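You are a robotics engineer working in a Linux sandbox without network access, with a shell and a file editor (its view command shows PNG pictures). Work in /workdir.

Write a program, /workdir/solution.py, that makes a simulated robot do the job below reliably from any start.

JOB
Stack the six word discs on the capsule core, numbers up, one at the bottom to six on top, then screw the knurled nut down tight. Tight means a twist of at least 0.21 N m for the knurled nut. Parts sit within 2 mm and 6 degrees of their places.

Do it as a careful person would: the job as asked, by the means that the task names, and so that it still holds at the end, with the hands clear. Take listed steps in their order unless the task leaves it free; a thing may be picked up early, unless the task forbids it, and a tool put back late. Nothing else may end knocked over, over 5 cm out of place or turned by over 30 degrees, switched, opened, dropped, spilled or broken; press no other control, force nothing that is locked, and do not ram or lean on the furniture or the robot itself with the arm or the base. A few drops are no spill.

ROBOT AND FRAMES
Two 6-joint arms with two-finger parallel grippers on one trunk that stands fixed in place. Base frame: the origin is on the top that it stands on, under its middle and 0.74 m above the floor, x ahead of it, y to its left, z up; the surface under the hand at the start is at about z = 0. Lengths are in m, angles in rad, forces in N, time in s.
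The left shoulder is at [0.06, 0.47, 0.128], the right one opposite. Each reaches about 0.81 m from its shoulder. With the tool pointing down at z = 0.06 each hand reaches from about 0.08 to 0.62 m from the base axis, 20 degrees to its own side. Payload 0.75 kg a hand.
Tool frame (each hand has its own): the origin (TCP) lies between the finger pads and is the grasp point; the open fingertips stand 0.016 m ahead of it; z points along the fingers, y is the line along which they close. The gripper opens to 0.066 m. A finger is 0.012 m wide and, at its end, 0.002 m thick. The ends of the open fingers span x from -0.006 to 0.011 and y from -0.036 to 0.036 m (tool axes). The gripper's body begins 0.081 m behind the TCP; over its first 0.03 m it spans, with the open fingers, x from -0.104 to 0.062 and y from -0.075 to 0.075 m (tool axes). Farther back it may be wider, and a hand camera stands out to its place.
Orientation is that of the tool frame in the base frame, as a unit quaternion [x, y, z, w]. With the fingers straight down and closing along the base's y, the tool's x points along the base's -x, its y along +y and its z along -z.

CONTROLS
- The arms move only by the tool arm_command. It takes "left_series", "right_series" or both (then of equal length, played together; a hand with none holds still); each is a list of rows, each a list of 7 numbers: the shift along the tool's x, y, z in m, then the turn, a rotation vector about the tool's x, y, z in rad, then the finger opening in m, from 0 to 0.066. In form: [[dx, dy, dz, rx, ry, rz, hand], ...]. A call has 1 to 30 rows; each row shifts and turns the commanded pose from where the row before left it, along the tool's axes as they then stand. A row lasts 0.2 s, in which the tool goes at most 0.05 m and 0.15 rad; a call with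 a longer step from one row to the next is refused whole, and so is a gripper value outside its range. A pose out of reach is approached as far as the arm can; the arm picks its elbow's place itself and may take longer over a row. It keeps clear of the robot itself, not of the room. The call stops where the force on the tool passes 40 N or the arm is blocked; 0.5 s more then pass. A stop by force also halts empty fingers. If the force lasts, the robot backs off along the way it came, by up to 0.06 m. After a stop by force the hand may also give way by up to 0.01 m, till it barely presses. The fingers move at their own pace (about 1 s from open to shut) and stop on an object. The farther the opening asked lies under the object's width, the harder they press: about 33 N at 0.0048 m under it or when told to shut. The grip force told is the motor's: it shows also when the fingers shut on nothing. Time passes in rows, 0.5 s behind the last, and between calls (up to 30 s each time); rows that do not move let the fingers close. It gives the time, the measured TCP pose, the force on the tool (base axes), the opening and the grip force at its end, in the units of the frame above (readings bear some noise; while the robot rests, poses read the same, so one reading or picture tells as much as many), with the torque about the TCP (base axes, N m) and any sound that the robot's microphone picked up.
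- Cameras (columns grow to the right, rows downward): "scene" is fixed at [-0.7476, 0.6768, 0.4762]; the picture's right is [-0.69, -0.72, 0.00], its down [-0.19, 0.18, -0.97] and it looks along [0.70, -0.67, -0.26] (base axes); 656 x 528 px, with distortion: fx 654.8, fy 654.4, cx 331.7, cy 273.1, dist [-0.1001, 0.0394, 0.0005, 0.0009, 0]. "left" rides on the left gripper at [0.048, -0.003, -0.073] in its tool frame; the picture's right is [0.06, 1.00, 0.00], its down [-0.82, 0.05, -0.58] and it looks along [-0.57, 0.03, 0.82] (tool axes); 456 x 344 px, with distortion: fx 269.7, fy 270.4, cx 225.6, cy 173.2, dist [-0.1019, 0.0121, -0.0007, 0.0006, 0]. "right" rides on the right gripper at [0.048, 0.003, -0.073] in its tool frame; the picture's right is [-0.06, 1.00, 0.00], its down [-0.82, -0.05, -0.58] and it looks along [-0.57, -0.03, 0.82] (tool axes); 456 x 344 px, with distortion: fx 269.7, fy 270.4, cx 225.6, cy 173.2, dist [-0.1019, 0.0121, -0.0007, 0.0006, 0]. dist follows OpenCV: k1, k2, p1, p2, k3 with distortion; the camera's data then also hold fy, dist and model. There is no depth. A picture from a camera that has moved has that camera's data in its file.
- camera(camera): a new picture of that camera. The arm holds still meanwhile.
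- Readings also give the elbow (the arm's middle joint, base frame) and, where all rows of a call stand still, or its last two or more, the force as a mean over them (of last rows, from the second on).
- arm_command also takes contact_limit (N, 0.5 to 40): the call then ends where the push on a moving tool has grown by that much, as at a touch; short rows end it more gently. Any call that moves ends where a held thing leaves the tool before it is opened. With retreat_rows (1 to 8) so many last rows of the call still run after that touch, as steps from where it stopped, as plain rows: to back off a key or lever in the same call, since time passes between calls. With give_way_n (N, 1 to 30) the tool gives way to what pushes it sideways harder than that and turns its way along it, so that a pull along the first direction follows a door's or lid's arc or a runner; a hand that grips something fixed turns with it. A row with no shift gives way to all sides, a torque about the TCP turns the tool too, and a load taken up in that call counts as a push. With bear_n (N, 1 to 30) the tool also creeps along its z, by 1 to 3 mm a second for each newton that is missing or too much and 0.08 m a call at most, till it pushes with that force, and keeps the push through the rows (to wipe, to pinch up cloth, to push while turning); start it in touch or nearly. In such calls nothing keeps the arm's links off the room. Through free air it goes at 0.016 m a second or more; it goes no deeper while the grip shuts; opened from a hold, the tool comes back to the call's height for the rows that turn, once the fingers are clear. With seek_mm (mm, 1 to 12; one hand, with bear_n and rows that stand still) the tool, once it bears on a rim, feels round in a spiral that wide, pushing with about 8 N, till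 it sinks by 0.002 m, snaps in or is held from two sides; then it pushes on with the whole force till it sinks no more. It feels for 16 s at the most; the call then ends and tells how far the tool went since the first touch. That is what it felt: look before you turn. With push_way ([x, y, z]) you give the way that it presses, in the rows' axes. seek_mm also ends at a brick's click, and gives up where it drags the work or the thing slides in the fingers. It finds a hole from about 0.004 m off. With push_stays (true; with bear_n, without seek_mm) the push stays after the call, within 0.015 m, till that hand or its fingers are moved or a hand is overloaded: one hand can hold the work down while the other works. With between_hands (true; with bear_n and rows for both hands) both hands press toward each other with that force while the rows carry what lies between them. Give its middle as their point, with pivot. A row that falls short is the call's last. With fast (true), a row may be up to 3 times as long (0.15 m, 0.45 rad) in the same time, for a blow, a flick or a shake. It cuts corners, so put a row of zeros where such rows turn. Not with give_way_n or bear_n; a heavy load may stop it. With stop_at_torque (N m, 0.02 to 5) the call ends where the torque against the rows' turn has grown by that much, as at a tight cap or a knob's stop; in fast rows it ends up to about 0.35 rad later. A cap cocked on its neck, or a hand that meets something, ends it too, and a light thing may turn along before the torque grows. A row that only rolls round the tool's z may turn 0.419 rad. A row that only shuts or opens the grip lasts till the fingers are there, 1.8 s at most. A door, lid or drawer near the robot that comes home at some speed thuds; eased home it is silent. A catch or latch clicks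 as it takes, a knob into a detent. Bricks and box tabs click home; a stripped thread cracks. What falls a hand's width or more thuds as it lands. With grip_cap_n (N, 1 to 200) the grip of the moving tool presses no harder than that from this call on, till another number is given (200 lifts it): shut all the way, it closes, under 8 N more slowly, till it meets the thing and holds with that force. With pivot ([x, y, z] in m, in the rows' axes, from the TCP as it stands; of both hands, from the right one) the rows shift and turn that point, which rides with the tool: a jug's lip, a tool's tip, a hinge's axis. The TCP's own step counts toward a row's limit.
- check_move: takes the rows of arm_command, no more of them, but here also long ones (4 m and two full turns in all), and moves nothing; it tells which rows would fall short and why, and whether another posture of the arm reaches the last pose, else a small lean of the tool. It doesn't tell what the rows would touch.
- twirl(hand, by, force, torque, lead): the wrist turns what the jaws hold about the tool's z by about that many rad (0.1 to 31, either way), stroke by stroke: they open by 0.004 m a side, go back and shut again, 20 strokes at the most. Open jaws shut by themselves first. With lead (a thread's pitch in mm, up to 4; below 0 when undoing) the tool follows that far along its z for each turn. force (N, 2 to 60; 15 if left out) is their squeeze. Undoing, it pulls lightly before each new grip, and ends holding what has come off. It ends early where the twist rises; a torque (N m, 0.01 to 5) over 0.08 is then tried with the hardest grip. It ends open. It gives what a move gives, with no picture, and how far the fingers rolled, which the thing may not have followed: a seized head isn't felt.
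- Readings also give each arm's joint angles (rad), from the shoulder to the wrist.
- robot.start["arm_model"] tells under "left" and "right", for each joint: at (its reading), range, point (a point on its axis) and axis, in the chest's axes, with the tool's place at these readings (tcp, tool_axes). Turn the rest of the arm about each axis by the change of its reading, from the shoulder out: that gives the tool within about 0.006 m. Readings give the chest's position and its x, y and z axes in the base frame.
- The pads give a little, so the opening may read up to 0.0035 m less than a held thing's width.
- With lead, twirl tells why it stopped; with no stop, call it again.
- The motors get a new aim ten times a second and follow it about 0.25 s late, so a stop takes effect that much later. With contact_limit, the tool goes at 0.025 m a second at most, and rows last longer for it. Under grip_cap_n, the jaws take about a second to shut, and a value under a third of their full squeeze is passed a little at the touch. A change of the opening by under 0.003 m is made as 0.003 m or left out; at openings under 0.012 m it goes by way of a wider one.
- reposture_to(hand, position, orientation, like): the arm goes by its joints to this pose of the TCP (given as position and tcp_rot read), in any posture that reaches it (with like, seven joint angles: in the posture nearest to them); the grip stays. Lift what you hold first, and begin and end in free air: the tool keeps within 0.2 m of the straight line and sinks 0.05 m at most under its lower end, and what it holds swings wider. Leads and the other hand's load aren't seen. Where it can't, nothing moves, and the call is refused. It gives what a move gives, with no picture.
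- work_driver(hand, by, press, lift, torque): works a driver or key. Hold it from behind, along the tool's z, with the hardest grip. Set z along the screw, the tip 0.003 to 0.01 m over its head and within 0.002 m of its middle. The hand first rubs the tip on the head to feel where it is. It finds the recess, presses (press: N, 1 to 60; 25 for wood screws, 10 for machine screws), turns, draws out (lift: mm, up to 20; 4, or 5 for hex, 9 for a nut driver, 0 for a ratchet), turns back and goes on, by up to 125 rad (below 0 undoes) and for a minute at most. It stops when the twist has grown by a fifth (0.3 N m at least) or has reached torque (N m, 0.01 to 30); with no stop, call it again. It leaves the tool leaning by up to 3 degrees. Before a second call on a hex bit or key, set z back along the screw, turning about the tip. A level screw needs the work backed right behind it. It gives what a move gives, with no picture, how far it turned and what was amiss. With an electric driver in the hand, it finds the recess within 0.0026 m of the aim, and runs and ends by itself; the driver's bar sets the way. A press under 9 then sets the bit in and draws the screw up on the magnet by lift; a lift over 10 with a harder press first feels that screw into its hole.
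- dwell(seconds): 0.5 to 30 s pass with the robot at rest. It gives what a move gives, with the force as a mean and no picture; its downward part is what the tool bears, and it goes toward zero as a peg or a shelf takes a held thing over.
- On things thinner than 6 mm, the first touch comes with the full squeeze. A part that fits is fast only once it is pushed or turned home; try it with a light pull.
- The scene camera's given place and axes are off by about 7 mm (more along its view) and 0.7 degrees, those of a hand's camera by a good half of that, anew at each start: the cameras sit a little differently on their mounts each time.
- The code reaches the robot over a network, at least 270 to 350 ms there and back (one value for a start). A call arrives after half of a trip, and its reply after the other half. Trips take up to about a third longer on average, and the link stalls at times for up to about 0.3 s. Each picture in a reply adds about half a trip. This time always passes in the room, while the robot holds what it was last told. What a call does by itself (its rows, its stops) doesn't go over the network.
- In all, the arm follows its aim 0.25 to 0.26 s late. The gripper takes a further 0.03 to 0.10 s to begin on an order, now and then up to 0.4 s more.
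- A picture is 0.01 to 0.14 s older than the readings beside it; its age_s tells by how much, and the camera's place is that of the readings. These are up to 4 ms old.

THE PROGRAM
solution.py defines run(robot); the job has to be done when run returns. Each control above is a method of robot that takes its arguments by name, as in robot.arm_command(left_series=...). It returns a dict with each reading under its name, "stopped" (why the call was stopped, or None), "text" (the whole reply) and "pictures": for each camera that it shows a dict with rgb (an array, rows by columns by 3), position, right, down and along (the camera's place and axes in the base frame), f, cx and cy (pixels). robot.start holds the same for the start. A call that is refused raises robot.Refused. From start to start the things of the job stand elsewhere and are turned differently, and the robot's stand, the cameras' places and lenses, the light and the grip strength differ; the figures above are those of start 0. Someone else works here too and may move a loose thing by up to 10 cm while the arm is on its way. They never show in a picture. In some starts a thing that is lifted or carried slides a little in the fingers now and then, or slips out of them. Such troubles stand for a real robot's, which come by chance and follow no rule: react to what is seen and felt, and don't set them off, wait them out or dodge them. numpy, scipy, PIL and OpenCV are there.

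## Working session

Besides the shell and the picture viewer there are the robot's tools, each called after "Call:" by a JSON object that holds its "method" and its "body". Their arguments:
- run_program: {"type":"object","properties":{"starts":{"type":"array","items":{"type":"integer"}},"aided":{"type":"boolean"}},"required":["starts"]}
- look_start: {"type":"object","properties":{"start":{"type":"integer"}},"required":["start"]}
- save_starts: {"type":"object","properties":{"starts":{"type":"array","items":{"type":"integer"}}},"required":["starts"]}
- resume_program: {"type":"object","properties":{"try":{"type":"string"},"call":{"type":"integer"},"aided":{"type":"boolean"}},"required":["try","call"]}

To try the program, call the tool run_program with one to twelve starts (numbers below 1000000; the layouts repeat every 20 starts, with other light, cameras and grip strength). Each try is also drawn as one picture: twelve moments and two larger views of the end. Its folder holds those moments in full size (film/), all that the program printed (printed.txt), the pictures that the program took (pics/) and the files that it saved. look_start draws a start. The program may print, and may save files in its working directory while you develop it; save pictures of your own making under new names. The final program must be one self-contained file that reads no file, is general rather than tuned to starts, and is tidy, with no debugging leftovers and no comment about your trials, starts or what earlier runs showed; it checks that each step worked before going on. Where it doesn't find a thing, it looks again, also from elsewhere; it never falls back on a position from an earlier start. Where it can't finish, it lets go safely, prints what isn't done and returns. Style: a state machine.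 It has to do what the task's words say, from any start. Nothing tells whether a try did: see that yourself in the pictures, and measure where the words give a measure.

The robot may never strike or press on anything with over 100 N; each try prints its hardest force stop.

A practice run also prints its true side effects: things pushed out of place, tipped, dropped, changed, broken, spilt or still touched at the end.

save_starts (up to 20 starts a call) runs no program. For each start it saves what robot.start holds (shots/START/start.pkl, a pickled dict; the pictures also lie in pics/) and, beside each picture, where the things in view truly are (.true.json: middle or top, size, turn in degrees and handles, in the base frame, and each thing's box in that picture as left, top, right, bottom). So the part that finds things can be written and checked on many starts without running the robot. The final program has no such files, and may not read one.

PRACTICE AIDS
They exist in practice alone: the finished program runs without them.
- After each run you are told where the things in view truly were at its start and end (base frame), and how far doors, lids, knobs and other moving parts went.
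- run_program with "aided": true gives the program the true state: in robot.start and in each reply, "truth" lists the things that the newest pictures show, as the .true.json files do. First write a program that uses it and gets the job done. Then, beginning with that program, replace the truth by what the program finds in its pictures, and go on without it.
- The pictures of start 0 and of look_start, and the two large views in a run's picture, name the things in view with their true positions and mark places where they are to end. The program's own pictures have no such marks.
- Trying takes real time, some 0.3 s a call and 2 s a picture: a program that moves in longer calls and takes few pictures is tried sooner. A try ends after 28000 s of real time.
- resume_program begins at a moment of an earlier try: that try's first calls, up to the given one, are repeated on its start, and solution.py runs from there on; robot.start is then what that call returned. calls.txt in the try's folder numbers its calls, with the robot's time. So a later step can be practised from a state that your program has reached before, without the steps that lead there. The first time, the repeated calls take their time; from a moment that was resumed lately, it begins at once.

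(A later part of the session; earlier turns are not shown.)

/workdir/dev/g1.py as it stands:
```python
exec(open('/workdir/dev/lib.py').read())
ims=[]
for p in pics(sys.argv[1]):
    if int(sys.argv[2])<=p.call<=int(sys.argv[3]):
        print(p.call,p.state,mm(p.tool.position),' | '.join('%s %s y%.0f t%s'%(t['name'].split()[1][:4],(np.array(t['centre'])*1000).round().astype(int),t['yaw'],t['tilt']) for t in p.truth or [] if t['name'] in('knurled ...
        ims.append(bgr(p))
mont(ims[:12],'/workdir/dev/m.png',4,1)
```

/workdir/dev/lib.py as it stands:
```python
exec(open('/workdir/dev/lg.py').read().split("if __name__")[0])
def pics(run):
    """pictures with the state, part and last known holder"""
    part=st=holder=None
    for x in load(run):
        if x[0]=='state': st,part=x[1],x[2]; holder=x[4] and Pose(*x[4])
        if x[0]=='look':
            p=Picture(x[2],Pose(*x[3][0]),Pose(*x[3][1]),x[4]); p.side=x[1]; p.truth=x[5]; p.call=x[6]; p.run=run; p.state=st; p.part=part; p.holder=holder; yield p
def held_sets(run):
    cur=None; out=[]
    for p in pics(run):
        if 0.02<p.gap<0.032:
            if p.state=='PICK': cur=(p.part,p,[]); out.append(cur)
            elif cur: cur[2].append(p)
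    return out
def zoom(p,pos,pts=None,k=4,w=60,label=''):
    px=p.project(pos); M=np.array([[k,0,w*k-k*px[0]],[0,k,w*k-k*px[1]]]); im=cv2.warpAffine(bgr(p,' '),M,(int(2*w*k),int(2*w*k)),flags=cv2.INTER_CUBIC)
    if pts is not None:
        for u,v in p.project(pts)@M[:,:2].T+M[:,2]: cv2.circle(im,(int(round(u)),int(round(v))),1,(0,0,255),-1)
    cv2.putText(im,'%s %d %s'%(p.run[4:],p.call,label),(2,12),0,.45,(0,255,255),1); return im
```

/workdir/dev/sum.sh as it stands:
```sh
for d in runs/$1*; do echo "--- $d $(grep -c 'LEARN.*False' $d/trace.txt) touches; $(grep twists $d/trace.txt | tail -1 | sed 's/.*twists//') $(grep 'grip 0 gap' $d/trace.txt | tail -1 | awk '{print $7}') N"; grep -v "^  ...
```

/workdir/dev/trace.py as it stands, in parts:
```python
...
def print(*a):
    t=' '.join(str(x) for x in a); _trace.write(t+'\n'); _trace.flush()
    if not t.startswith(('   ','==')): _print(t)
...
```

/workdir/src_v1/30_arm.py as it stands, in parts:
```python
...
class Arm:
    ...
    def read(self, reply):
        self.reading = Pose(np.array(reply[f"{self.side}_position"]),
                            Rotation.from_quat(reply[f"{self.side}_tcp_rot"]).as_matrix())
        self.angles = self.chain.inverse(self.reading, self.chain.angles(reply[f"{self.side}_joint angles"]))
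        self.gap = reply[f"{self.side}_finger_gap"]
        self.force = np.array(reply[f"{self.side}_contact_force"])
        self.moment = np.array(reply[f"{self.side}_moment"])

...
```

```bash
cd /workdir; sh dev/sum.sh 027 | cut -c1-420
```

```text
--- runs/027_start108 2 touches;  [30. 32.] 32.9 N
PREP1 FIND1 ok1 ok2 FIND3 PICK3 CARR3 ALIG3 THRE3 ALIG3 THRE3 INSP3 FIND4 PICK4 CARR4 ALIG4 THRE4 ALIG4 THRE4 INSP4 ok5 ok6 FIND7 PICK7 CARR7 ALIG7 SEAT7 RUN+ TIGH7 TIGH7 INSP7 FINI7 
--- runs/027_start109 2 touches;  [31. 28.] 28.2 N
PREP1 FIND1 ok1 ok2 FIND3 PICK3 CARR3 ALIG3 THRE3 ALIG3 THRE3 INSP3 ok4 ok5 FIND6 PICK6 CARR6 ALIG6 THRE6 ALIG6 THRE6 INSP6 FIND7 PICK7 CARR7 ALIG7 SEAT7 RUN+ TIGH7 TIGH7 INSP7 FINI7 
--- runs/027_start110 0 touches;  [32. 31.] 30.2 N
PREP1 FIND1 ok1 ok2 ok3 ok4 ok5 ok6 FIND7 PICK7 CARR7 ALIG7 SEAT7 RUN+ TIGH7 TIGH7 INSP7 FINI7 
--- runs/027_start111 0 touches;  [30. 30.] 33.5 N
PREP1 FIND1 ok1 ok2 ok3 ok4 ok5 ok6 FIND7 PICK7 CARR7 ALIG7 SEAT7 RUN+ TIGH7 TIGH7 INSP7 FINI7 
--- runs/027_start112 0 touches;  [32. 30.] 25.9 N
PREP1 FIND1 ok1 ok2 ok3 ok4 ok5 ok6 FIND7 PICK7 CARR7 ALIG7 SEAT7 RUN+ TIGH7 RUN+ TIGH7 TIGH7 INSP7 FINI7 
--- runs/027_start113 3 touches;  [23. 30.] 33.4 N
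FIND_PART, disc 2: it is nowhere to be seen
PREP1 FIND1 FIND1 PICK1 CARR1 ALIG1 THRE1 ALIG1 ALIG1 THRE1 INSP1 ok2 FIND2 RECO2 INSP2 ok3 FIND4 PICK4 CARR4 ALIG4 THRE4 ALIG4 THRE4 INSP4 ok5 FIND6 PICK6 CARR6 ALIG6 THRE6 ALIG6 THRE6 INSP6 FIND7 PICK7 CARR7 SET_7 FIND7 PICK7 CARR7 ALIG7 SEAT7 RUN+ TIGH7 TIGH7 INSP7 FINI7 
--- runs/027_start114 0 touches;  33.1 N
RUN_DOWN, the knurled nut: it does not show on the core
FIND_PART, the knurled nut: it is nowhere to be seen
FIND_PART, the knurled nut: it is nowhere to be seen
FIND_PART, the knurled nut: it is nowhere to be seen
PICK, the knurled nut: it does not show where it was seen before
FIND_PART, the knurled nut: it is nowhere to be seen
FIND_PART, the knurled nut: it is nowhere to be seen
PICK, the knurled nut: it does not show where it was seen before
FIND_PART, the knurled nut: it is nowhere to be seen
PICK, the knurled nut: it does not show where it was seen before
Not done: screwing the knurled nut down tight
PREP1 FIND1 ok1 ok2 ok3 ok4 ok5 ok6 FIND7 PICK7 CARR7 ALIG7 SEAT7 RUN+ RECO7 INSP7 FIND7 RECO7 INSP7 FIND7 RECO7 INSP7 FIND7 RECO7 INSP7 FIND7 PICK7 RECO7 INSP7 FIND7 RECO7 INSP7 FIND7 RECO7 INSP7 FIND7 PICK7 RECO7 INSP7 FIND7 RECO7 INSP7 FIND7 PICK7 FINI7 
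--- runs/027_start115 0 touches;  [20. 32.] 33.5 N
PREP1 FIND1 ok1 ok2 ok3 ok4 ok5 ok6 FIND7 PICK7 CARR7 ALIG7 SEAT7 RUN+ TIGH7 TIGH7 INSP7 FINI7 
--- runs/027_start116 0 touches;  [26. 28. 24. 28.] 26.0 N
PICK, disc 5: it does not show where it was seen before
RUN_DOWN, the knurled nut: it does not show on the core
PICK, the knurled nut: it does not show where it was seen before
PICK, the knurled nut: it does not show where it was seen before
FIND_PART, the knurled nut: it is nowhere to be seen
PREP1 FIND1 ok1 ok2 ok3 ok4 FIND5 PICK5 RECO5 INSP5 ok5 ok6 FIND7 PICK7 CARR7 ALIG7 SEAT7 RUN+ RECO7 INSP7 FIND7 PICK7 RECO7 INSP7 FIND7 PICK7 RECO7 INSP7 FIND7 RECO7 INSP7 FIND7 PICK7 CARR7 ALIG7 SEAT7 TIGH7 RUN+ TIGH7 RUN+ TIGH7 TIGH7 TIGH7 TIGH7 INSP7 FINI7 
--- runs/027_start117 1 touches;  [26. 35.] 32.9 N
PREP1 FIND1 ok1 ok2 ok3 FIND4 PICK4 CARR4 ALIG4 THRE4 ALIG4 THRE4 INSP4 ok5 ok6 FIND7 PICK7 CARR7 ALIG7 SEAT7 RUN+ TIGH7 TIGH7 INSP7 FINI7 
--- runs/027_start118 0 touches;  [22. 16. 20. 15. 24. 20. 24. 22.] 21.0 N
CARRY, disc 3: stopped in row 3 (right hand): the held thing left the tool; the commanded pose is now the measured one
PREP1 FIND1 ok1 ok2 FIND3 PICK3 CARR3 RECO3 INSP3 ok3 ok4 ok5 ok6 FIND7 PICK7 CARR7 ALIG7 SEAT7 RUN+ TIGH7 RUN+ TIGH7 TIGH7 TIGH7 TIGH7 INSP7 RUN+ TIGH7 TIGH7 TIGH7 TIGH7 INSP7 FINI7 
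--- runs/027_start119 1 touches;  [24. 25. 14. 25.] 20.9 N
PREP1 FIND1 ok1 ok2 ok3 ok4 FIND5 PICK5 CARR5 ALIG5 THRE5 ALIG5 THRE5 INSP5 ok6 FIND7 PICK7 CARR7 ALIG7 SEAT7 RUN+ TIGH7 RUN+ TIGH7 TIGH7 TIGH7 TIGH7 INSP7 FINI7 
```

```bash
cd /workdir && n=$(grep -n "== PICK part 7" runs/027_start114/trace.txt | head -1 | cut -d: -f1); sed -n "$n,+62p" runs/027_start114/trace.txt | cut -c1-150; echo ------; n=$(grep -n "== PICK part 7" runs/027_start116/trace.txt | head -1 | cut -d: -f1); sed -n "$n,+85p" runs/027_start116/trace.txt | cut -c1-150
```

```text
== PICK part 7 [262] t 355.5 cpu 27
   [263] r -> [  69.1 -198.2   75. ] err [ 2.   0.7 -2.2] [ 0.5 -1.2  0.3] F [0.  1.3 2.9] gap 48.0
   [264] note 7[  64 -199   14]
   [264] recognised [  64.5 -198.7   13.6] ax [0. 0.]
   [265] r -> [  64.5 -197.2   35.6] err [-0.8 -0.3  1.6] [-0.1  0.6 -0.2] F [0.5 2.3 2.7] gap 48.0
   [266] target s0.81 v1.00 [  65.8 -198.5   14.8] ax [0. 0.] tool [ 1.  -2.3 22.4] ax [0.1 0.6]
   [267] r -> [  65.8 -197.    19.8] err [ 0.1 -0.1  0.5] [ 0.1 -0.1  0.6] F [-0.1  1.6  3.1] gap 48.0
   [267] settle True miss [ 0.1 -0.1  0.5] F [-0.1  1.6  3.1]
   [268] target s0.85 v1.00 [  66.5 -199.4   16.7] ax [0. 0.] tool [ 2.3 -0.6  3.6] ax [-0.1 -0.1]
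   [268] settle True miss [-0.6  0.8 -1.4] F [-0.1  1.6  3.1]
   [269] grip 0 gap 26.7 force 33.1 at [  66.8 -197.1   19.5]
   [270] held s0.89 v0.67 [ 2.6 -0.1  2. ] ax [-0.3 -0.4]
== CARRY part 7 [270] t 368.9 cpu 28
   [271] r -> [228.    6.2  93. ] err [-2.  -4.5  2.2] [-0.7  0.9  0.6] F [-2.3 -6.5 -0.6] gap 26.7
   [272] held s0.96 v0.66 [ 2.3 -0.1  2.5] ax [-0.3 -0.4]
   [272] holder s0.86 v0.60 [229.6   3.3   2.5] ax [-0.  0.]
== ALIGN part 7 [272] t 373.9 cpu 29
   [273] r -> [229.6   5.6  82. ] err [ 1.7  1.9 -1.8] [ 0.3 -0.2 -0.2] F [-0.5  0.   1.6] gap 26.7
   [273]     e [ 1.8  2.  13.2] F [-0.5  0.   1.6]
   [274]     e [ 1.2 -0.2  8.2] F [1.1 3.5 0.7]
   [275] held s0.95 v0.66 [2.5 0.  2. ] ax [-0.3 -0.4]
   [275] holder s0.88 v0.60 [230.3   3.2   2.3] ax [-0.  0.]
   [275]     e [ 0.5 -0.3  8.8] F [1.1 3.5 0.7]
   [276] held s0.95 v0.68 [ 2.4 -0.1  2. ] ax [-0.3 -0.4]
   [276] holder s0.88 v0.60 [230.3   3.4   2.4] ax [-0.  0.]
   [276]     e [ 0.5 -0.4  8.8] F [1.1 3.5 0.7]
== SEAT_NUT part 7 [276] t 377.8 cpu 29
   [276]     e [ 0.5 -0.4  8.8] F [1.1 3.5 0.7]
   [277]     e [0.6 0.1 8.2] F [0.6 1.  1.7]
   [278]     e [0.6 0.3 7.2] F [0.5 1.5 1.7]
   [279]     e [0.6 0.1 5.8] F [1.2 2.7 1.4]
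   [280]     e [-0.1 -0.1  4.3] F [1.1 2.8 1.6]
   [281]     e [-0.  -0.1  2.9] F [1.8 1.1 2.1]
   [282]     e [-0.   0.   2.6] F [0.1 0.  2.5]
   [283]     e [0.  0.8 1.2] F [ 0.3 -0.4  5.9]
   [284]     e [-0.   0.9  1.2] F [-0.8 -2.1  6.7]
   [285] held s0.93 v0.67 [2.6 0.1 1.8] ax [-0.3 -0.4]
   [285] holder s0.83 v0.57 [230.3   3.4   1.9] ax [-0.  0.]
   [285]     e [-0.2  0.7  1.8] F [-0.8 -2.1  6.7]
   [286] roll q7 2.689 lead 0.006 at [231.8   6.4  67.6] F [0.3 1.  4.8] M [-10.  -5.   2.]
== RUN_DOWN part 7 [286] t 393.2 cpu 29
   [287] grip 66 gap 65.8 force 0.0 at [231.    6.3  66. ]
   [287] settle True miss [-0.8 -0.1 -1.6] F [0.7 2.1 2.3]
   [288] roll q7 -2.689 lead -0.008 at [229.9   6.1  63.1] F [2.4 3.8 1. ] M [-15.   4.   1.]
   [289] nut s0.93 v1.00 printed True in holder None  
RUN_DOWN, the knurled nut: it does not show on the core
== RECOVER part 7 [289] t 398.3 cpu 29
   [290] grip 66 gap 65.8 force 0.0 at [229.8   6.   62.8]
== INSPECT part 7 [290] t 399.9 cpu 29
   [291] r -> [230.3   3.4 140. ] err [-1.5 -1.2  4.8] [0.1 0.3 0.1] F [-0.2  0.  -4. ] gap 65.8
   [292] holder s0.96 v0.74 [227.5   4.3   2.3] ax [ 1.3 -0.2] tilt [-1.1 -1.  -0. ]
   [292] nut s0.98 v1.00 printed True in holder None  
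   [292] note 
   [292] inspected s0.84 v1.00 top [-107.7  245.4  -12.5] True
== FIND_PART part 7 [292] t 406.6 cpu 30
   [293] r -> [229.8 -64.  170. ] err [ 1.  -0.5 -2.1] [ 0.3 -0.2  0.3] F [4.2 8.5 1.8] gap 65.8
   [294] note 7[406 -14  59]
   [295] r -> [229.8   6.  170. ] err [-2.9  0.2 -0.5] [-0.2  0.2 -0.3] F [ -3.4 -10.5  -3.8] gap 65.8
   [296] note 3[353 195  15]
   [297] r -> [ 180.  -269.7  170. ] err [1.  0.4 1.8] [ 0.7 -0.3  0.5] F [1.8 4.9 0.5] gap 65.8
   [298] note 
   [299] r -> [ 180.  -199.7  170. ] err [-1.3  1.2 -1.5] [-0.1  0.3 -0.3] F [-2.1 -4.4 -2.3] gap 65.8
   [300] note 
------
== PICK part 7 [272] t 374.1 cpu 23
   [273] r -> [ 339.2 -144.1   75. ] err [ 0.4 -1.  -1.3] [ 0.3  0.2 -0.1] F [ 0.5 -1.7  0.2] gap 47.9
   [274] note 7[ 339 -161   10]
   [274] recognised [ 338.7 -160.7    9.8] ax [0. 0.]
   [275] r -> [ 338.7 -159.2   31.8] err [-1.2  1.8  1.3] [0.2 0.2 0.3] F [0.4 1.  2.8] gap 47.9
   [276] target s0.93 v1.00 [ 334.7 -160.    13. ] ax [0. 0.] tool [ 2.7  2.8 20.1] ax [-0.2  0.2]
   [277] r -> [ 334.7 -158.5   18. ] err [0.6 0.3 1.2] [0.1 0.2 0. ] F [0.5 1.1 3. ] gap 47.9
   [277] settle True miss [0.6 0.3 1.2] F [0.5 1.1 3. ]
   [278] target s0.89 v1.00 [ 334.1 -159.    11.6] ax [0. 0.] tool [0.8 1.2 7.6] ax [-0.1  0.2]
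   [279] settle True miss [-0.1  0.2  0.2] F [0.7 0.1 2.7]
   [280] grip 0 gap 26.6 force 25.4 at [ 334.  -157.8   14.9]
   [281] held s0.87 v0.67 [1.3 0.  2.5] ax [0.1 0.1]
== CARRY part 7 [281] t 387.5 cpu 24
   [282] r -> [296.5 -47.4  86.9] err [-3.1 -0.3  0.7] [-0.2  0.1  0.3] F [0.  0.5 2.1] gap 26.6
   [283] held s0.98 v0.63 [1.8 0.1 1. ] ax [0.1 0.1]
   [283] holder s0.86 v0.66 [295.2 -47.9  -2.8] ax [-0. -0.]
== ALIGN part 7 [283] t 392.1 cpu 24
   [284] r -> [295.4 -46.1  75.2] err [ 2.1  0.8 -0.9] [ 0.2 -0.   0. ] F [-1.2 -1.2  2.3] gap 26.6
   [284]     e [ 2.1  0.8 14.1] F [-1.2 -1.2  2.3]
   [285]     e [ 1.1 -0.8 10.9] F [0.9 1.3 0.5]
   [286] held s0.99 v0.64 [1.7 0.1 1.4] ax [0.1 0.1]
   [286] holder s0.84 v0.64 [293.9 -47.5  -3.2] ax [-0. -0.]
   [286]     e [ 2.5 -1.  10.9] F [0.9 1.3 0.5]
   [287]     e [ 0.2 -0.9  8.5] F [1.8 2.5 0.9]
   [288] held s0.97 v0.64 [1.5 0.4 1.7] ax [0.1 0.1]
   [288] holder s0.85 v0.63 [293.7 -47.5  -3.1] ax [-0. -0.]
   [288]     e [ 0.  -0.7  8.1] F [1.8 2.5 0.9]
== SEAT_NUT part 7 [288] t 397.5 cpu 25
   [288]     e [ 0.  -0.7  8.1] F [1.8 2.5 0.9]
   [289]     e [ 0.3 -0.2  7.8] F [-0.5  0.4  2. ]
   [290]     e [0.4 0.3 7.1] F [-0.2 -1.2  2.1]
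   [291]     e [0.6 0.9 6.2] F [0.1 2.  2. ]
   [292]     e [-0.  -0.3  3.6] F [0.6 1.7 1.6]
   [293]     e [-0.1 -0.4  2. ] F [0.7 0.3 2. ]
   [294]     e [-0.2 -0.2  0.9] F [-0.6 -0.5  1.7]
   [295]     e [-0.3 -0.2  0.7] F [-0.6 -0.8  1.3]
   [296]     e [-0.1  0.2  0. ] F [1.9 1.8 5.5]
   [297]     e [ 0.   0.4 -0.1] F [1.  1.6 4.1]
   [298]     e [ 0.   0.7 -0.3] F [1.9 3.9 9.3]
   [299] held s0.97 v0.63 [ 3.  -0.1 -1.7] ax [0.1 0.1]
   [299] holder s0.83 v0.63 [293.  -47.5  -3.1] ax [-0. -0.]
   [299]     e [ 1.2 -0.8  3.1] F [1.9 3.9 9.3]
   [300] roll q7 2.700 lead -0.001 at [296.2 -47.1  60. ] F [ 1.4 -1.4  2.4] M [ 7. -2.  2.]
== RUN_DOWN part 7 [300] t 413.4 cpu 25
   [301] grip 66 gap 65.8 force 0.0 at [293.8 -46.   59.9]
   [301] settle True miss [-2.4  1.1 -0.1] F [-1.  -1.3  1.3]
   [302] roll q7 -2.695 lead -0.010 at [291.9 -46.4  57.3] F [-1.3 -1.6  0.3] M [ 7. -8. -1.]
   [303] right mount [ 51.9   3.6 -82.6] n3
   [303] nut s0.98 v1.00 printed True in holder None  
RUN_DOWN, the knurled nut: it does not show on the core
== RECOVER part 7 [303] t 418.6 cpu 25
   [304] grip 66 gap 65.8 force 0.1 at [291.9 -46.4  57.2]
== INSPECT part 7 [304] t 420.4 cpu 25
   [305] r -> [293.  -47.5 140. ] err [ 2.2 -1.2  4.3] [ 0.3 -0.2 -0. ] F [ 0.4  1.  -3.5] gap 65.8
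   [306] holder s0.92 v0.71 [300.2 -48.5  -3.8] ax [-2.1  2.1] tilt [4. 4. 0.]
   [306] nut s1.00 v1.00 printed True in holder None  
   [306] note 7[322  -6  17]
   [306] inspected s0.00 v0.00 top [-0.5 22.2 17.7] False
== FIND_PART part 7 [306] t 426.9 cpu 26
   [307] r -> [ 260.  -116.4  170. ] err [ 0.  0. -1.] [-0.1 -0.3  0.2] F [3.8 7.4 0.2] gap 65.8
   [308] note 7[320 -14  32]
   [309] r -> [260.  -46.4 170. ] err [-0.7 -1.7  0.7] [-0.3 -0.   0.5] F [-2.2 -7.6 -2.4] gap 65.8
   [310] note 7[326  -2  16]
   [310] arm right lean 0.00 target [325.5  -2.2  16.4]
== PICK part 7 [310] t 433.4 cpu 28
   [311] r -> [325.5  -0.7  75. ] err [0.5 1.6 0.4] [0.2 0.4 0.1] F [0.1 1.5 2.2] gap 48.2
   [312] note 
PICK, the knurled nut: it does not show where it was seen before
== RECOVER part 7 [312] t 437.7 cpu 28
   [313] grip 66 gap 66.1 force 0.0 at [325.8   1.1  74.3]
== INSPECT part 7 [313] t 440.1 cpu 28
   [314] r -> [294.8 -93.  130. ] err [ 1.  -2.1 -0.1] [ 0.  -0.3 -0.3] F [3.3 8.7 0.5] gap 66.1
   [315] holder s0.97 v0.68 [294.3 -43.7  -1.1] ax [-0.8 -0.6] tilt [ 3.4  4.9 -0. ]
   [315] nut s0.99 v1.00 printed True in holder None  
   [315] note 7[319 -11  19]
   [315] inspected s0.82 v0.64 top [145.9  -8.8  27.6] False
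== FIND_PART part 7 [315] t 443.0 cpu 29
   [316] r -> [260.  -68.9 170. ] err [-2.9  2.   2.7] [ 0.   0.  -0.4] F [ 1.   0.  -3.1] gap 66.1
   [317] note 7[321  -7  22]
   [318] r -> [260.    1.1 170. ] err [ 1.  -1.  -1.1] [-0.3 -0.2  0.1] F [ -4.8 -10.5  -3.2] gap 66.1
   [319] note 7[325   0   8]
   [319] arm right lean 0.00 target [324.6  -0.4   7.5]
== PICK part 7 [319] t 449.5 cpu 31
   [320] r -> [324.6   1.1  75. ] err [1.9 0.5 0.1] [ 0.2 -0.2  0.4] F [-1.1  0.2  2.3] gap 47.6
   [321] note 2[493  47   0]
PICK, the knurled nut: it does not show where it was seen before
```

```bash
cd /workdir && cat > dev/seat.py <<'E'
import glob,re,sys
for f in sorted(sum((glob.glob(f'/workdir/runs/{a}*/trace.txt') for a in sys.argv[1:]),[])):
    L=open(f).read().split('\n')
    for i,l in enumerate(L):
        if l.startswith('== SEAT_NUT'):
            j=i+1
            while not L[j].startswith('=='): j+=1
            B=L[i:j]
            es=[k for k,x in enumerate(B) if '  e [' in x]
            held=[k for k,x in enumerate(B) if ' held ' in x]
            if not held: continue
            pre=[x for x in L[i-6:i] if ' held ' in x][-1]
            g=lambda x: re.sub(r'\s+',' ',x.split('] ',1)[1]).strip()
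            nut=next((x for x in L[j:j+12] if ' nut s' in x),'] ?')
            roll=next((x for x in B if 'roll q7' in x),'] at [?] F')
            print(f.split('/')[-2][9:].ljust(4),len(held),'|',g(B[held[0]-1]).ljust(44),'|',g(B[es[-1]]).split('F')[0].ljust(20),'|',re.sub(r'\s+',' ',re.search(r'\[[^]]*\]',g(pre)).group(0)).ljust(16),re.sub(r'\s+',' ',re.search(r'\[[^]]*\]',g(B[held[-1]])).group(0)).ljust(16),'|',g(nut).split('holder')[-1])
E
python dev/seat.py 024 026 027; python dev/g1.py 027_start114 268 292 >/dev/null; cp dev/m.png dev/m1.png;  python dev/g1.py 027_start116 281 321 > /dev/null
```

```text
54   2 | e [0.2 1.9 1.9] F [1.8 5.6 9. ]              | e [0.1 2.2 1.6]      | [ 2.7 -0.1 0.9]  [ 2.5 -0. 1.4]   |  [ 1.3 -0.5 60.5]
55   1 | e [-0.3 -0.9 -0.4] F [0.7 0.7 6.8]           | e [-0.5 -1.4 0.2]    | [ 1.6 -0.2 3.9]  [1.7 0.1 3.6]    |  [ 0.1 -0.2 60.2]
56   1 | e [-0.9 -0.5 -0.9] F [ 0.4 -0.2 6.6]         | e [-0.8 -0.8 0.4]    | [ 2.1 -0.3 3.2]  [2.4 0.1 2.2]    |  [-0.6 -0.3 61.3]
57   1 | e [-0.7 -0.3 -0.4] F [-0.2 -0.7 7.5]         | e [-0.2 -0.1 -0.7]   | [0.6 0.5 7.8]    [0.5 0.2 8.1]    |  [ 0.5 -0.5 60.7]
59   1 | e [-0.6 -0.5 2. ] F [1.7 1.6 9.4]            | e [-0.5 0.2 0.9]     | [3.3 0.1 0.8]    [2.8 0.1 1.6]    |  [-0.3 -0.6 61.7]
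71   1 | e [-0.8 -0.7 0.7] F [ 2.8 2.9 11. ]          | e [-0.4 -0.5 1. ]    | [ 1.2 -0. 1.8]   [ 1.2 -0.1 2. ]  |  [-1. -0.9 60.2]
100  1 | e [-0.4 -0.4 -0.2] F [-0.2 1.7 7.7]          | e [-0.1 -0.1 -0. ]   | [ 2.9 -0.3 5.6]  [ 2.9 -0.1 5.6]  |  [-0.5 -0.4 60.8]
101  4 | e [0.1 0.3 5.9] F [ 3. 3.8 14.4]             | e [-0.4 -2.7 -5.2]   | [5.2 0.2 1.2]    [12.3 3. 10.8]   |  None
101  1 | e [-0.9 0.8 -0.7] F [1.5 1.5 7. ]            | e [-0.5 0.2 -0.6]    | [ 1.1 -0.3 2.5]  [ 1.2 -0.3 2.5]  |  [-1.3 -0.3 59.3]
102  1 | e [0.1 0.2 0.6] F [1.8 0.5 7.7]              | e [-0.4 0.3 1. ]     | [2.3 0.3 6.4]    [ 2.5 -0.2 5.9]  |  [ 0.8 0.1 60.2]
103  1 | e [0.2 1.8 1.7] F [ 4.2 12.5 7.3]            | e [0.5 1.2 2. ]      | [1.7 0.1 2.7]    [2. 0.2 2.5]     |  [-0.1 -1.1 60.9]
104  1 | e [-0.1 0.1 -0.2] F [0.8 3.5 7.2]            | e [ 0.1 -0.1 0.2]    | [1.6 0. 5.1]     [1.8 0. 4.8]     |  [ 0. -0.8 61. ]
105  1 | e [-0.1 -0.4 -2.3] F [-0.2 0.8 6.3]          | e [-0.7 -0.5 -1.8]   | [ 1.3 -0.1 6. ]  [1.3 0. 5.6]     |  [-0.2 -0.9 60.1]
106  1 | e [ 0.5 -0.6 -0.3] F [ 0.7 -0.2 8.6]         | e [ 0.6 0.1 -1.1]    | [ 2.1 -0.3 6.1]  [ 1.8 -0.2 7.6]  |  [ 0.6 -1.3 61.6]
107  1 | e [ 0.5 -0.6 -0.5] F [-0.1 -0.1 6.4]         | e [ 0.7 0. -0.8]     | [ 0.3 -0.4 6.1]  [-0.3 -0.3 7.1]  |  [ 0.7 -0.5 60.8]
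108  1 | e [ 0.3 1.2 -1.2] F [1.3 3.4 9.9]            | e [ 0.3 0.4 -0.9]    | [ 2. -0.2 5.7]   [ 1.8 -0.2 5.6]  |  [ 1.2 1.7 61. ]
109  1 | e [-0.7 -0.5 0.3] F [3.7 6.3 6.8]            | e [-0.7 -0.4 0.4]    | [ 3. -0.1 6.5]   [3. 0. 6.6]      |  [-0.1 0.1 62.3]
110  1 | e [-0.2 -0. 1.1] F [0.3 1.3 6.2]             | e [-0.3 0.7 0.8]     | [ 1.2 -0.3 2.8]  [ 0.9 -0.3 3.1]  |  [ 1. -1.2 60.8]
111  1 | e [-0.1 -0.2 -0.5] F [0.7 0.9 6.8]           | e [-0.2 -0.6 0.9]    | [ 1.6 -0.4 2.9]  [ 2.1 -0.2 1.6]  |  [-1.6 -1. 60.2]
112  1 | e [-1.1 -0.5 1.1] F [-2.5 -2.8 8.1]          | e [ 0.3 1. -1.4]     | [1.7 0.3 1.1]    [ 0.5 -0.6 3.5]  |  [-0.3 -0.5 62.1]
113  1 | e [0. 0.8 1.8] F [-1.6 4.1 6.6]              | e [-0.2 0. 0.5]      | [1.8 0.2 3.4]    [ 1.1 -0. 5. ]   |  [-0.8 0.2 59.8]
114  1 | e [-0. 0.9 1.2] F [-0.8 -2.1 6.7]            | e [-0.2 0.7 1.8]     | [ 2.4 -0.1 2. ]  [2.6 0.1 1.8]    |  None
115  1 | e [-0.2 0.3 -0.5] F [-1.4 -0.4 9.6]          | e [ 0.5 1.3 -1.4]    | [2.3 0.6 7.1]    [1.6 0.2 8.3]    |  [ 0.5 1.2 61.5]
116  1 | e [ 0. 0.7 -0.3] F [1.9 3.9 9.3]             | e [ 1.2 -0.8 3.1]    | [1.5 0.4 1.7]    [ 3. -0.1 -1.7]  |  None
116  2 | e [ 0.9 -0.5 0.4] F [ 4.9 -9.1 7.8]          | e [0.5 1. 0.7]       | [6.3 0. 4.4]     [ 6.2 -0. 4.2]   |  [ 0.5 -0.5 61.8]
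117  1 | e [-0.2 0.4 -1.3] F [0.7 2.2 7.1]            | e [-0.1 0.8 -1.4]    | [1.1 0.1 9. ]    [ 1.2 -0.1 9. ]  |  [ 0.1 -1.6 59.9]
118  1 | e [-0.4 -0.6 -0.1] F [ 0.5 -0.1 7.7]         | e [-0.3 0.6 -2.3]    | [ 1.6 -0.2 6.3]  [ 0.7 -0.1 8.4]  |  [ 1. -0.7 61.5]
119  1 | e [-0.6 0.9 -0.4] F [1.9 4.1 7.4]            | e [-0.3 -0.1 1.1]    | [1.2 0.3 5.7]    [1.8 0.2 4.5]    |  [-0.7 1.1 61.1]
```

View /workdir/dev/m1.png

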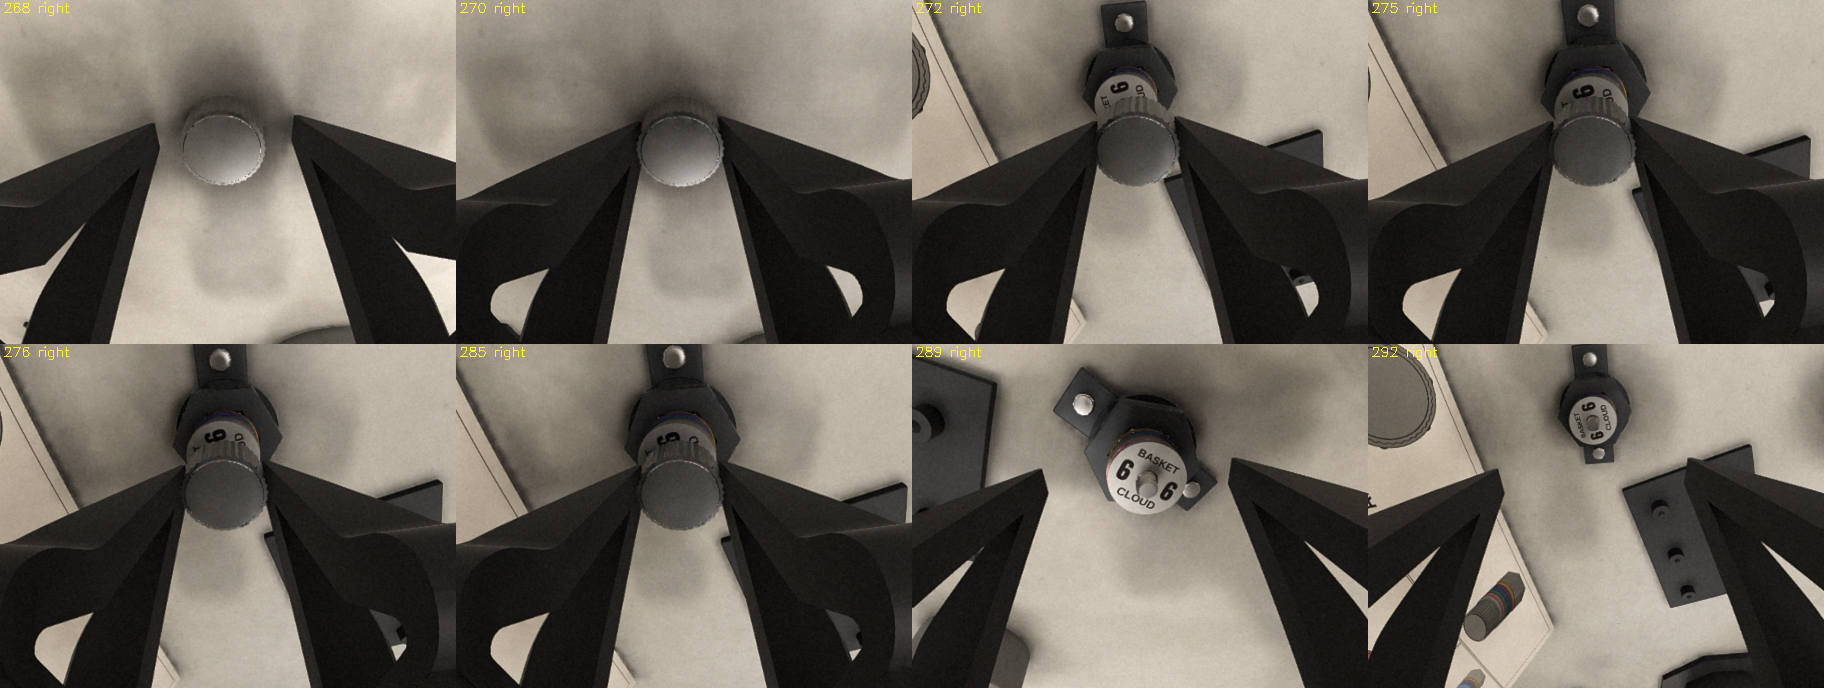

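View /workdir/dev/m.png

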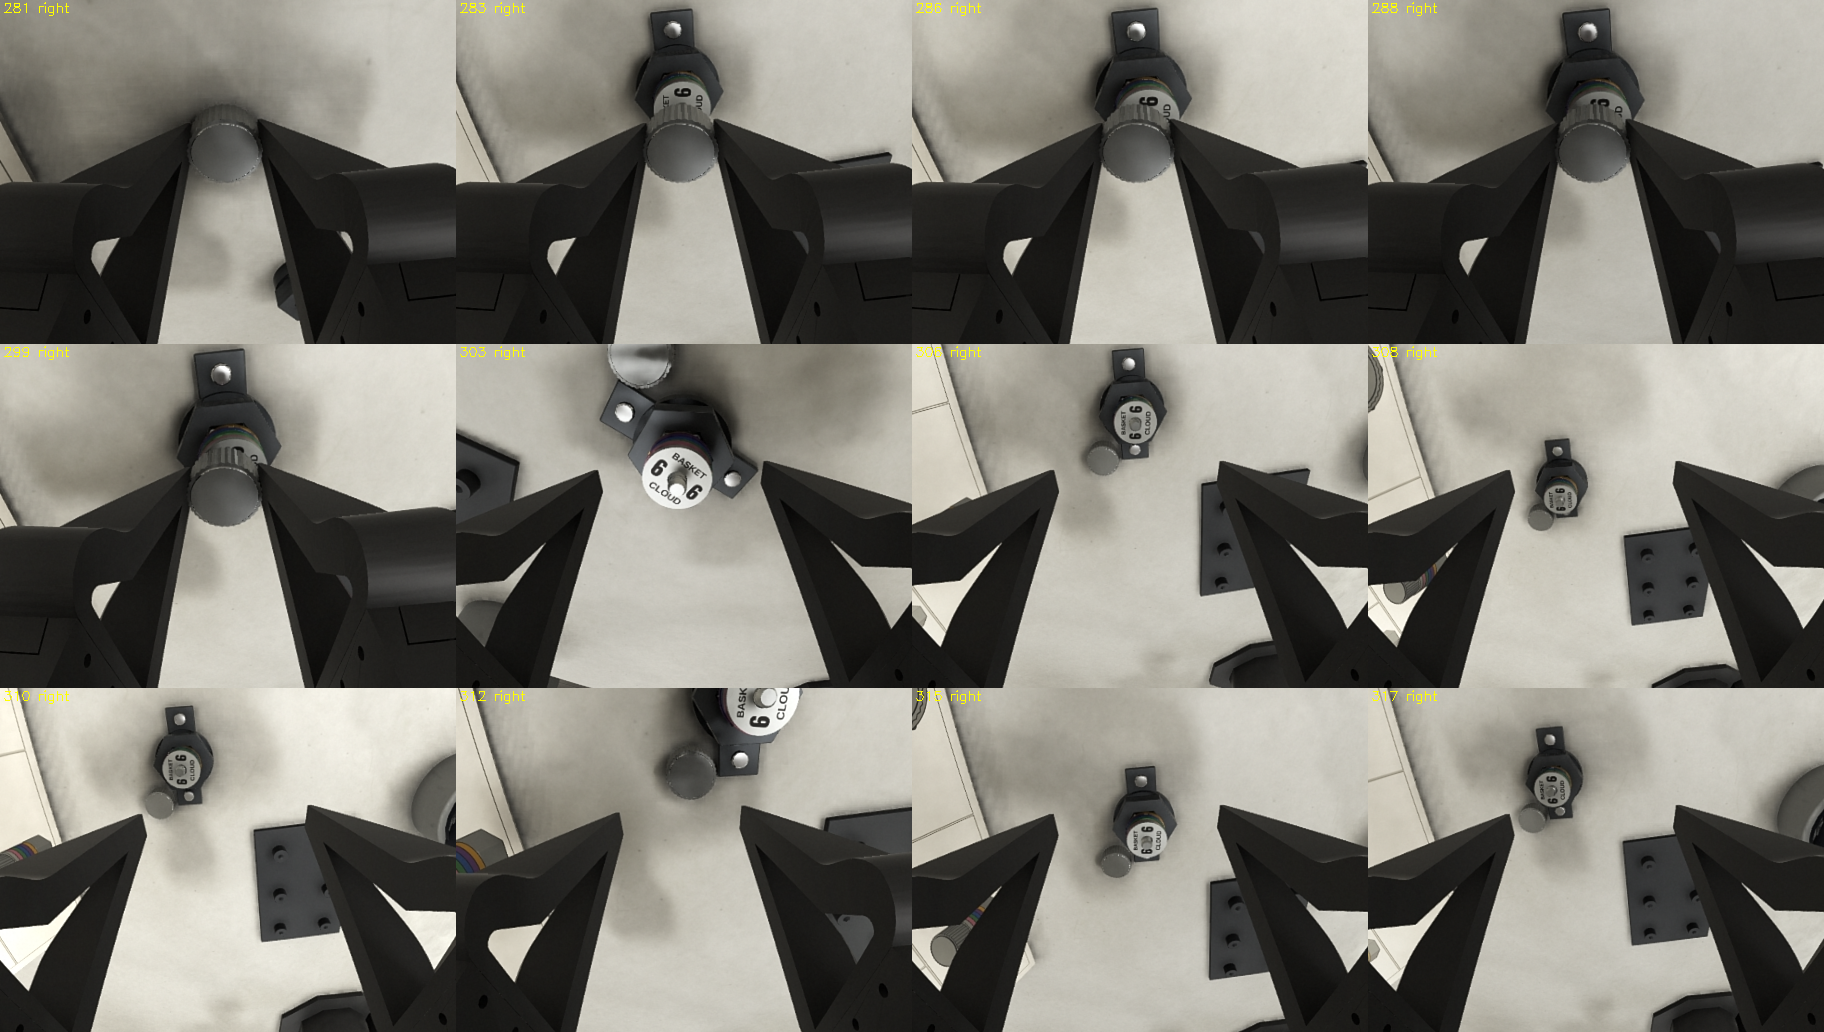

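```bash
cd /workdir && ls dev; grep -l "resum\|arm_model" dev/*.py; sed -n 284,290p runs/027_start114/calls.txt | cut -c1-200; grep -h "tilt" runs/027_start116/trace.txt | cut -c1-100 | head -14; grep -h "tilt" runs/027_start114/trace.txt | cut -c1-100 | head -10
```

```text
a1.py
a2.py
a3.py
a4.py
a5.py
a6.py
a7.py
base.py
build.py
c1.py
c2.py
c3.py
c4.py
c5.py
c6.py
c7.py
ed.py
f1.py
f2.py
f3.py
f4.py
f5.py
f6.py
f7.py
faces.pkl
g1.py
g2.py
h2.py
h3.py
h4.py
hold4.pkl
k1.py
k2.py
k3.py
k4.py
k5.py
k6.py
kin.py
lay.py
lg.py
lib.py
m.png
m1.png
m2.png
mkres.py
mont.py
n1.py
n2.py
n3.py
p1.py
p10.py
p11.py
p12.py
p2.py
p3.py
p4.py
p5.py
p6.py
p7.py
p8.py
p9.py
pnp4.pkl
q1.py
q2.py
q3.py
q4.py
r1.py
res.py
rows.pkl
s1.py
s2.py
s3.py
s4.py
sc0.png
sc12.png
sc16.png
sc4.png
sc8.png
seat.py
shots.py
spots.pkl
sum.sh
t1.py
t2.py
t3.py
t4.py
tail.py
trace.py
v1.py
v2.py
vis.py
dev/k4.py
dev/k5.py
dev/kin.py
dev/mkres.py
dev/p10.py
dev/p11.py
dev/q4.py
dev/r1.py
dev/res.py
284 387.6 s arm_command
285 387.9 s camera
286 393.2 s arm_command
287 394.7 s arm_command
288 398.3 s arm_command
289 398.6 s camera
290 399.9 s arm_command
   [15] holder s0.84 v0.97 [282.8 -39.    0.9] ax [ 3.8 -1.1] tilt [-1.1 -3.8  0. ]
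   [17] holder s0.89 v1.00 [291.1 -39.8   0. ] ax [ 0.6 -0.1] tilt [-1.1 -4.4 -0. ]
   [53] holder s0.94 v1.00 [292.4 -40.7   0.3] ax [-0.  -0.1] tilt [-1.2 -4.3  0. ]
   [93] holder s0.91 v1.00 [292.5 -40.8   0.3] ax [-0.1 -0.3] tilt [-1.5 -4.2  0. ]
   [136] holder s0.91 v0.96 [292.  -41.4   0.6] ax [-0.5  0.1] tilt [-1.3 -3.7  0. ]
   [176] holder s0.91 v0.86 [291.4 -40.9   0.3] ax [-0.   0.2] tilt [-1.2 -3.7  0. ]
   [181] holder s0.96 v0.92 [291.2 -39.6   0.3] ax [ 0.1 -0.5] tilt [-1.6 -3.8  0. ]
   [229] holder s0.95 v0.92 [291.  -40.7   0.2] ax [-0.   0.2] tilt [-1.5 -3.8  0. ]
   [269] holder s0.86 v0.78 [291.2 -41.    0.2] ax [0.2 0.1] tilt [-1.4 -4.   0. ]
   [272] holder s0.91 v0.67 [300.4 -52.5  -3.9] ax [-1.9  1.9] tilt [1.9 1.9 0. ]
   [306] holder s0.92 v0.71 [300.2 -48.5  -3.8] ax [-2.1  2.1] tilt [4. 4. 0.]
   [315] holder s0.97 v0.68 [294.3 -43.7  -1.1] ax [-0.8 -0.6] tilt [ 3.4  4.9 -0. ]
   [324] holder s0.90 v0.67 [291.5 -44.1  -2.2] ax [-0.1 -0.2] tilt [ 3.3  5.  -0.1]
   [360] holder s0.84 v0.72 [292.3 -39.7   1. ] ax [-1.1 -0.6] tilt [-1.9 -2.9  0. ]
   [17] holder s0.96 v1.00 [241.5   6.7  -0. ] ax [-0.4 -1.6] tilt [-1.6  0.4  0. ]
   [55] holder s0.92 v1.00 [241.    3.3   0.6] ax [-0.7  0. ] tilt [-1.5  1.1  0. ]
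   [93] holder s0.95 v1.00 [239.8   3.    1. ] ax [-0.1  0.2] tilt [-1.4  1.2  0. ]
   [134] holder s0.95 v0.93 [239.3   3.5   1.1] ax [0.3 0.1] tilt [-1.3  0.9  0. ]
   [168] holder s0.91 v0.87 [239.9   3.7   0.6] ax [ 0.3 -0.3] tilt [-1.6  0.6  0. ]
   [207] holder s0.92 v0.81 [240.6   3.1   1. ] ax [ 0.3 -0.2] tilt [-1.7  0.3 -0. ]
   [245] holder s0.91 v0.77 [241.1   2.9   0.7] ax [-0.4  0.1] tilt [-1.6  0.7  0. ]
   [262] holder s0.91 v0.68 [228.8   5.2   3.3] ax [-0.4 -0.8] tilt [-0.8  0.4  0. ]
   [292] holder s0.96 v0.74 [227.5   4.3   2.3] ax [ 1.3 -0.2] tilt [-1.1 -1.  -0. ]
   [342] holder s0.96 v0.69 [240.7   3.3   1.3] ax [1.1 0.9] tilt [-0.8 -0.4 -0. ]
```

```bash
cd /workdir && cat dev/mkres.py dev/res.py | cut -c1-260; echo ----; cat dev/p11.py | cut -c1-220 | head -50; cat dev/ed.py
```

```text
# usage: mkres.py RUN CALL  -> dev/res.py with the state needed to resume
import sys,pickle,numpy as np
run,call=sys.argv[1],int(sys.argv[2])
L=pickle.load(open(f'/workdir/runs/{run}/log.pkl','rb'))
st=L[0][1]
hold=[x for x in L if x[0]=='state' and x[3]<=call and x[4]][-1]
looks={s:[x for x in L if x[0]=='look' and x[1]==s and x[-1]<=call] for s in('left','right')}
out=f"MODEL={st['arm_model']!r}\nHOLDER=({hold[4][0].tolist()},{hold[4][1].tolist()})\nPART={hold[2]}\nMOUNT={{}}\n"
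for s,l in looks.items():
    (cp,ca),(tp,ta)=l[-1][3]
    out+=f"MOUNT['{s}']=({((cp-tp)@ta).tolist()},{(ta.T@ca).tolist()})\n"
out+='''
def resumed(robot,side='right'):
    robot.start=dict(robot.start); robot.start.setdefault('arm_model',MODEL); robot.start.setdefault('chest position',[0,0,.128])
    j=Job(robot); j.arms=[Arm(robot,s) for s in('left','right')]
    for a in j.arms: a.mount=Pose(*map(np.array,MOUNT[a.side])); a.mounts=[a.mount.position]*3
    j.arm=j.arms[side=='right']; j.holder=Pose(*map(np.array,HOLDER)); j.part=PART
    return j
def rel():
    T={t['name']:t for t in TRUTH['now'] or []}
    return 'nut-core %s core %s'%(T['knurled nut']['yaw']-T['capsule core']['yaw'],T['capsule core']['yaw']) if 'knurled nut' in T and 'capsule core' in T else str(list(T))
'''
open('/workdir/dev/res.py','w').write(out)
MODEL={'left': {'at': [0.85521, -0.06091, 0.0, 1.34966, 0.00017, 1.86803, 0.85224], 'range': [[-3.05433, 3.05433], [-1.81514, 1.22173], [0.0, 0.0], [0.03491, 3.10669], [-3.05433, 3.05433], [-1.8326, 2.19911], [-3.05433, 3.05433]], 'point': [[0.06, 0.47, -0.048
HOLDER=([0.2875409408570906, -0.050845768525011284, 0.001348498730353335],[[0.9987511234890685, 0.0499619187914621, 2.844721914199667e-18], [-0.049961918791461835, 0.9987511234890674, 1.202259034784946e-17], [1.0141758573500609e-16, 6.454218098297644e-17, 0.99
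PART=7
MOUNT={}
MOUNT['left']=([0.04835195322070901, -0.0072923636579775835, -0.0751420331980029],[[0.0586200024552499, -0.8180521003253184, -0.5721489810053693], [0.9982752553827466, 0.04620209667910666, 0.036219894436167535], [-0.0031952781818057473, -0.57328538043089, 0.81
MOUNT['right']=([0.04723921647982376, 0.0035079081709015617, -0.07699315057477572],[[-0.06231983684029819, -0.817837971818676, -0.5720640609125092], [0.9980546305870488, -0.05209280168773732, -0.03425338488486906], [-0.001786700855631197, -0.5730858503434149, 

def resumed(robot,side='right'):
    robot.start=dict(robot.start); robot.start.setdefault('arm_model',MODEL); robot.start.setdefault('chest position',[0,0,.128])
    j=Job(robot); j.arms=[Arm(robot,s) for s in('left','right')]
    for a in j.arms: a.mount=Pose(*map(np.array,MOUNT[a.side])); a.mounts=[a.mount.position]*3
    j.arm=j.arms[side=='right']; j.holder=Pose(*map(np.array,HOLDER)); j.part=PART
    return j
def rel():
    T={t['name']:t for t in TRUTH['now'] or []}
    return 'nut-core %s core %s'%(T['knurled nut']['yaw']-T['capsule core']['yaw'],T['capsule core']['yaw']) if 'knurled nut' in T and 'capsule core' in T else str(list(T))
----
def run(robot):
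    j=resumed(robot); a=j.arm; a.opening=0.0; VERBOSE[0]=False
    def T():
        a.look(); t={t['name']:np.array(t['centre']) for t in TRUTH['now']}
        return t['knurled nut'],t['capsule core']
    offs=[]
    def where(tag):
        n,c=T(); offs.append(n-a.pose.position); est=a.pose.position+np.mean(offs,axis=0)-[.285,-.05,.055]
        print(tag,'underside from tip',mm(est),truth(),a.force)
    where('start')
    def to(dx,dy,dz):
        g=np.array([.285+dx,-.05+dy,.055+dz])-np.mean(offs,axis=0)
        a.settle(g,.0004,.0005); where('%s'%mm([dx,dy,dz]))
    for dz in(.02,.016,.012,.008,.005): to(.005,0,dz)
    for dx in(.005,.004,.0035,.003,.0025,.002,.0015,.001,0): to(dx,0,.0015)
    # pull test and lowering
    for dz in(.003,.001,-.001): to(0,0,dz)
def sub(p,pairs):
    s=open('/workdir/'+p).read()
    for a,b in pairs:
        assert s.count(a)==1,(p,s.count(a),a)
        s=s.replace(a,b)
    open('/workdir/'+p,'w').write(s)
def span(p,a,b,new):
    s=open('/workdir/'+p).read(); i=s.index(a); j=s.index(b,i) if b else len(s)
    open('/workdir/'+p,'w').write(s[:i]+new+s[j:])
```

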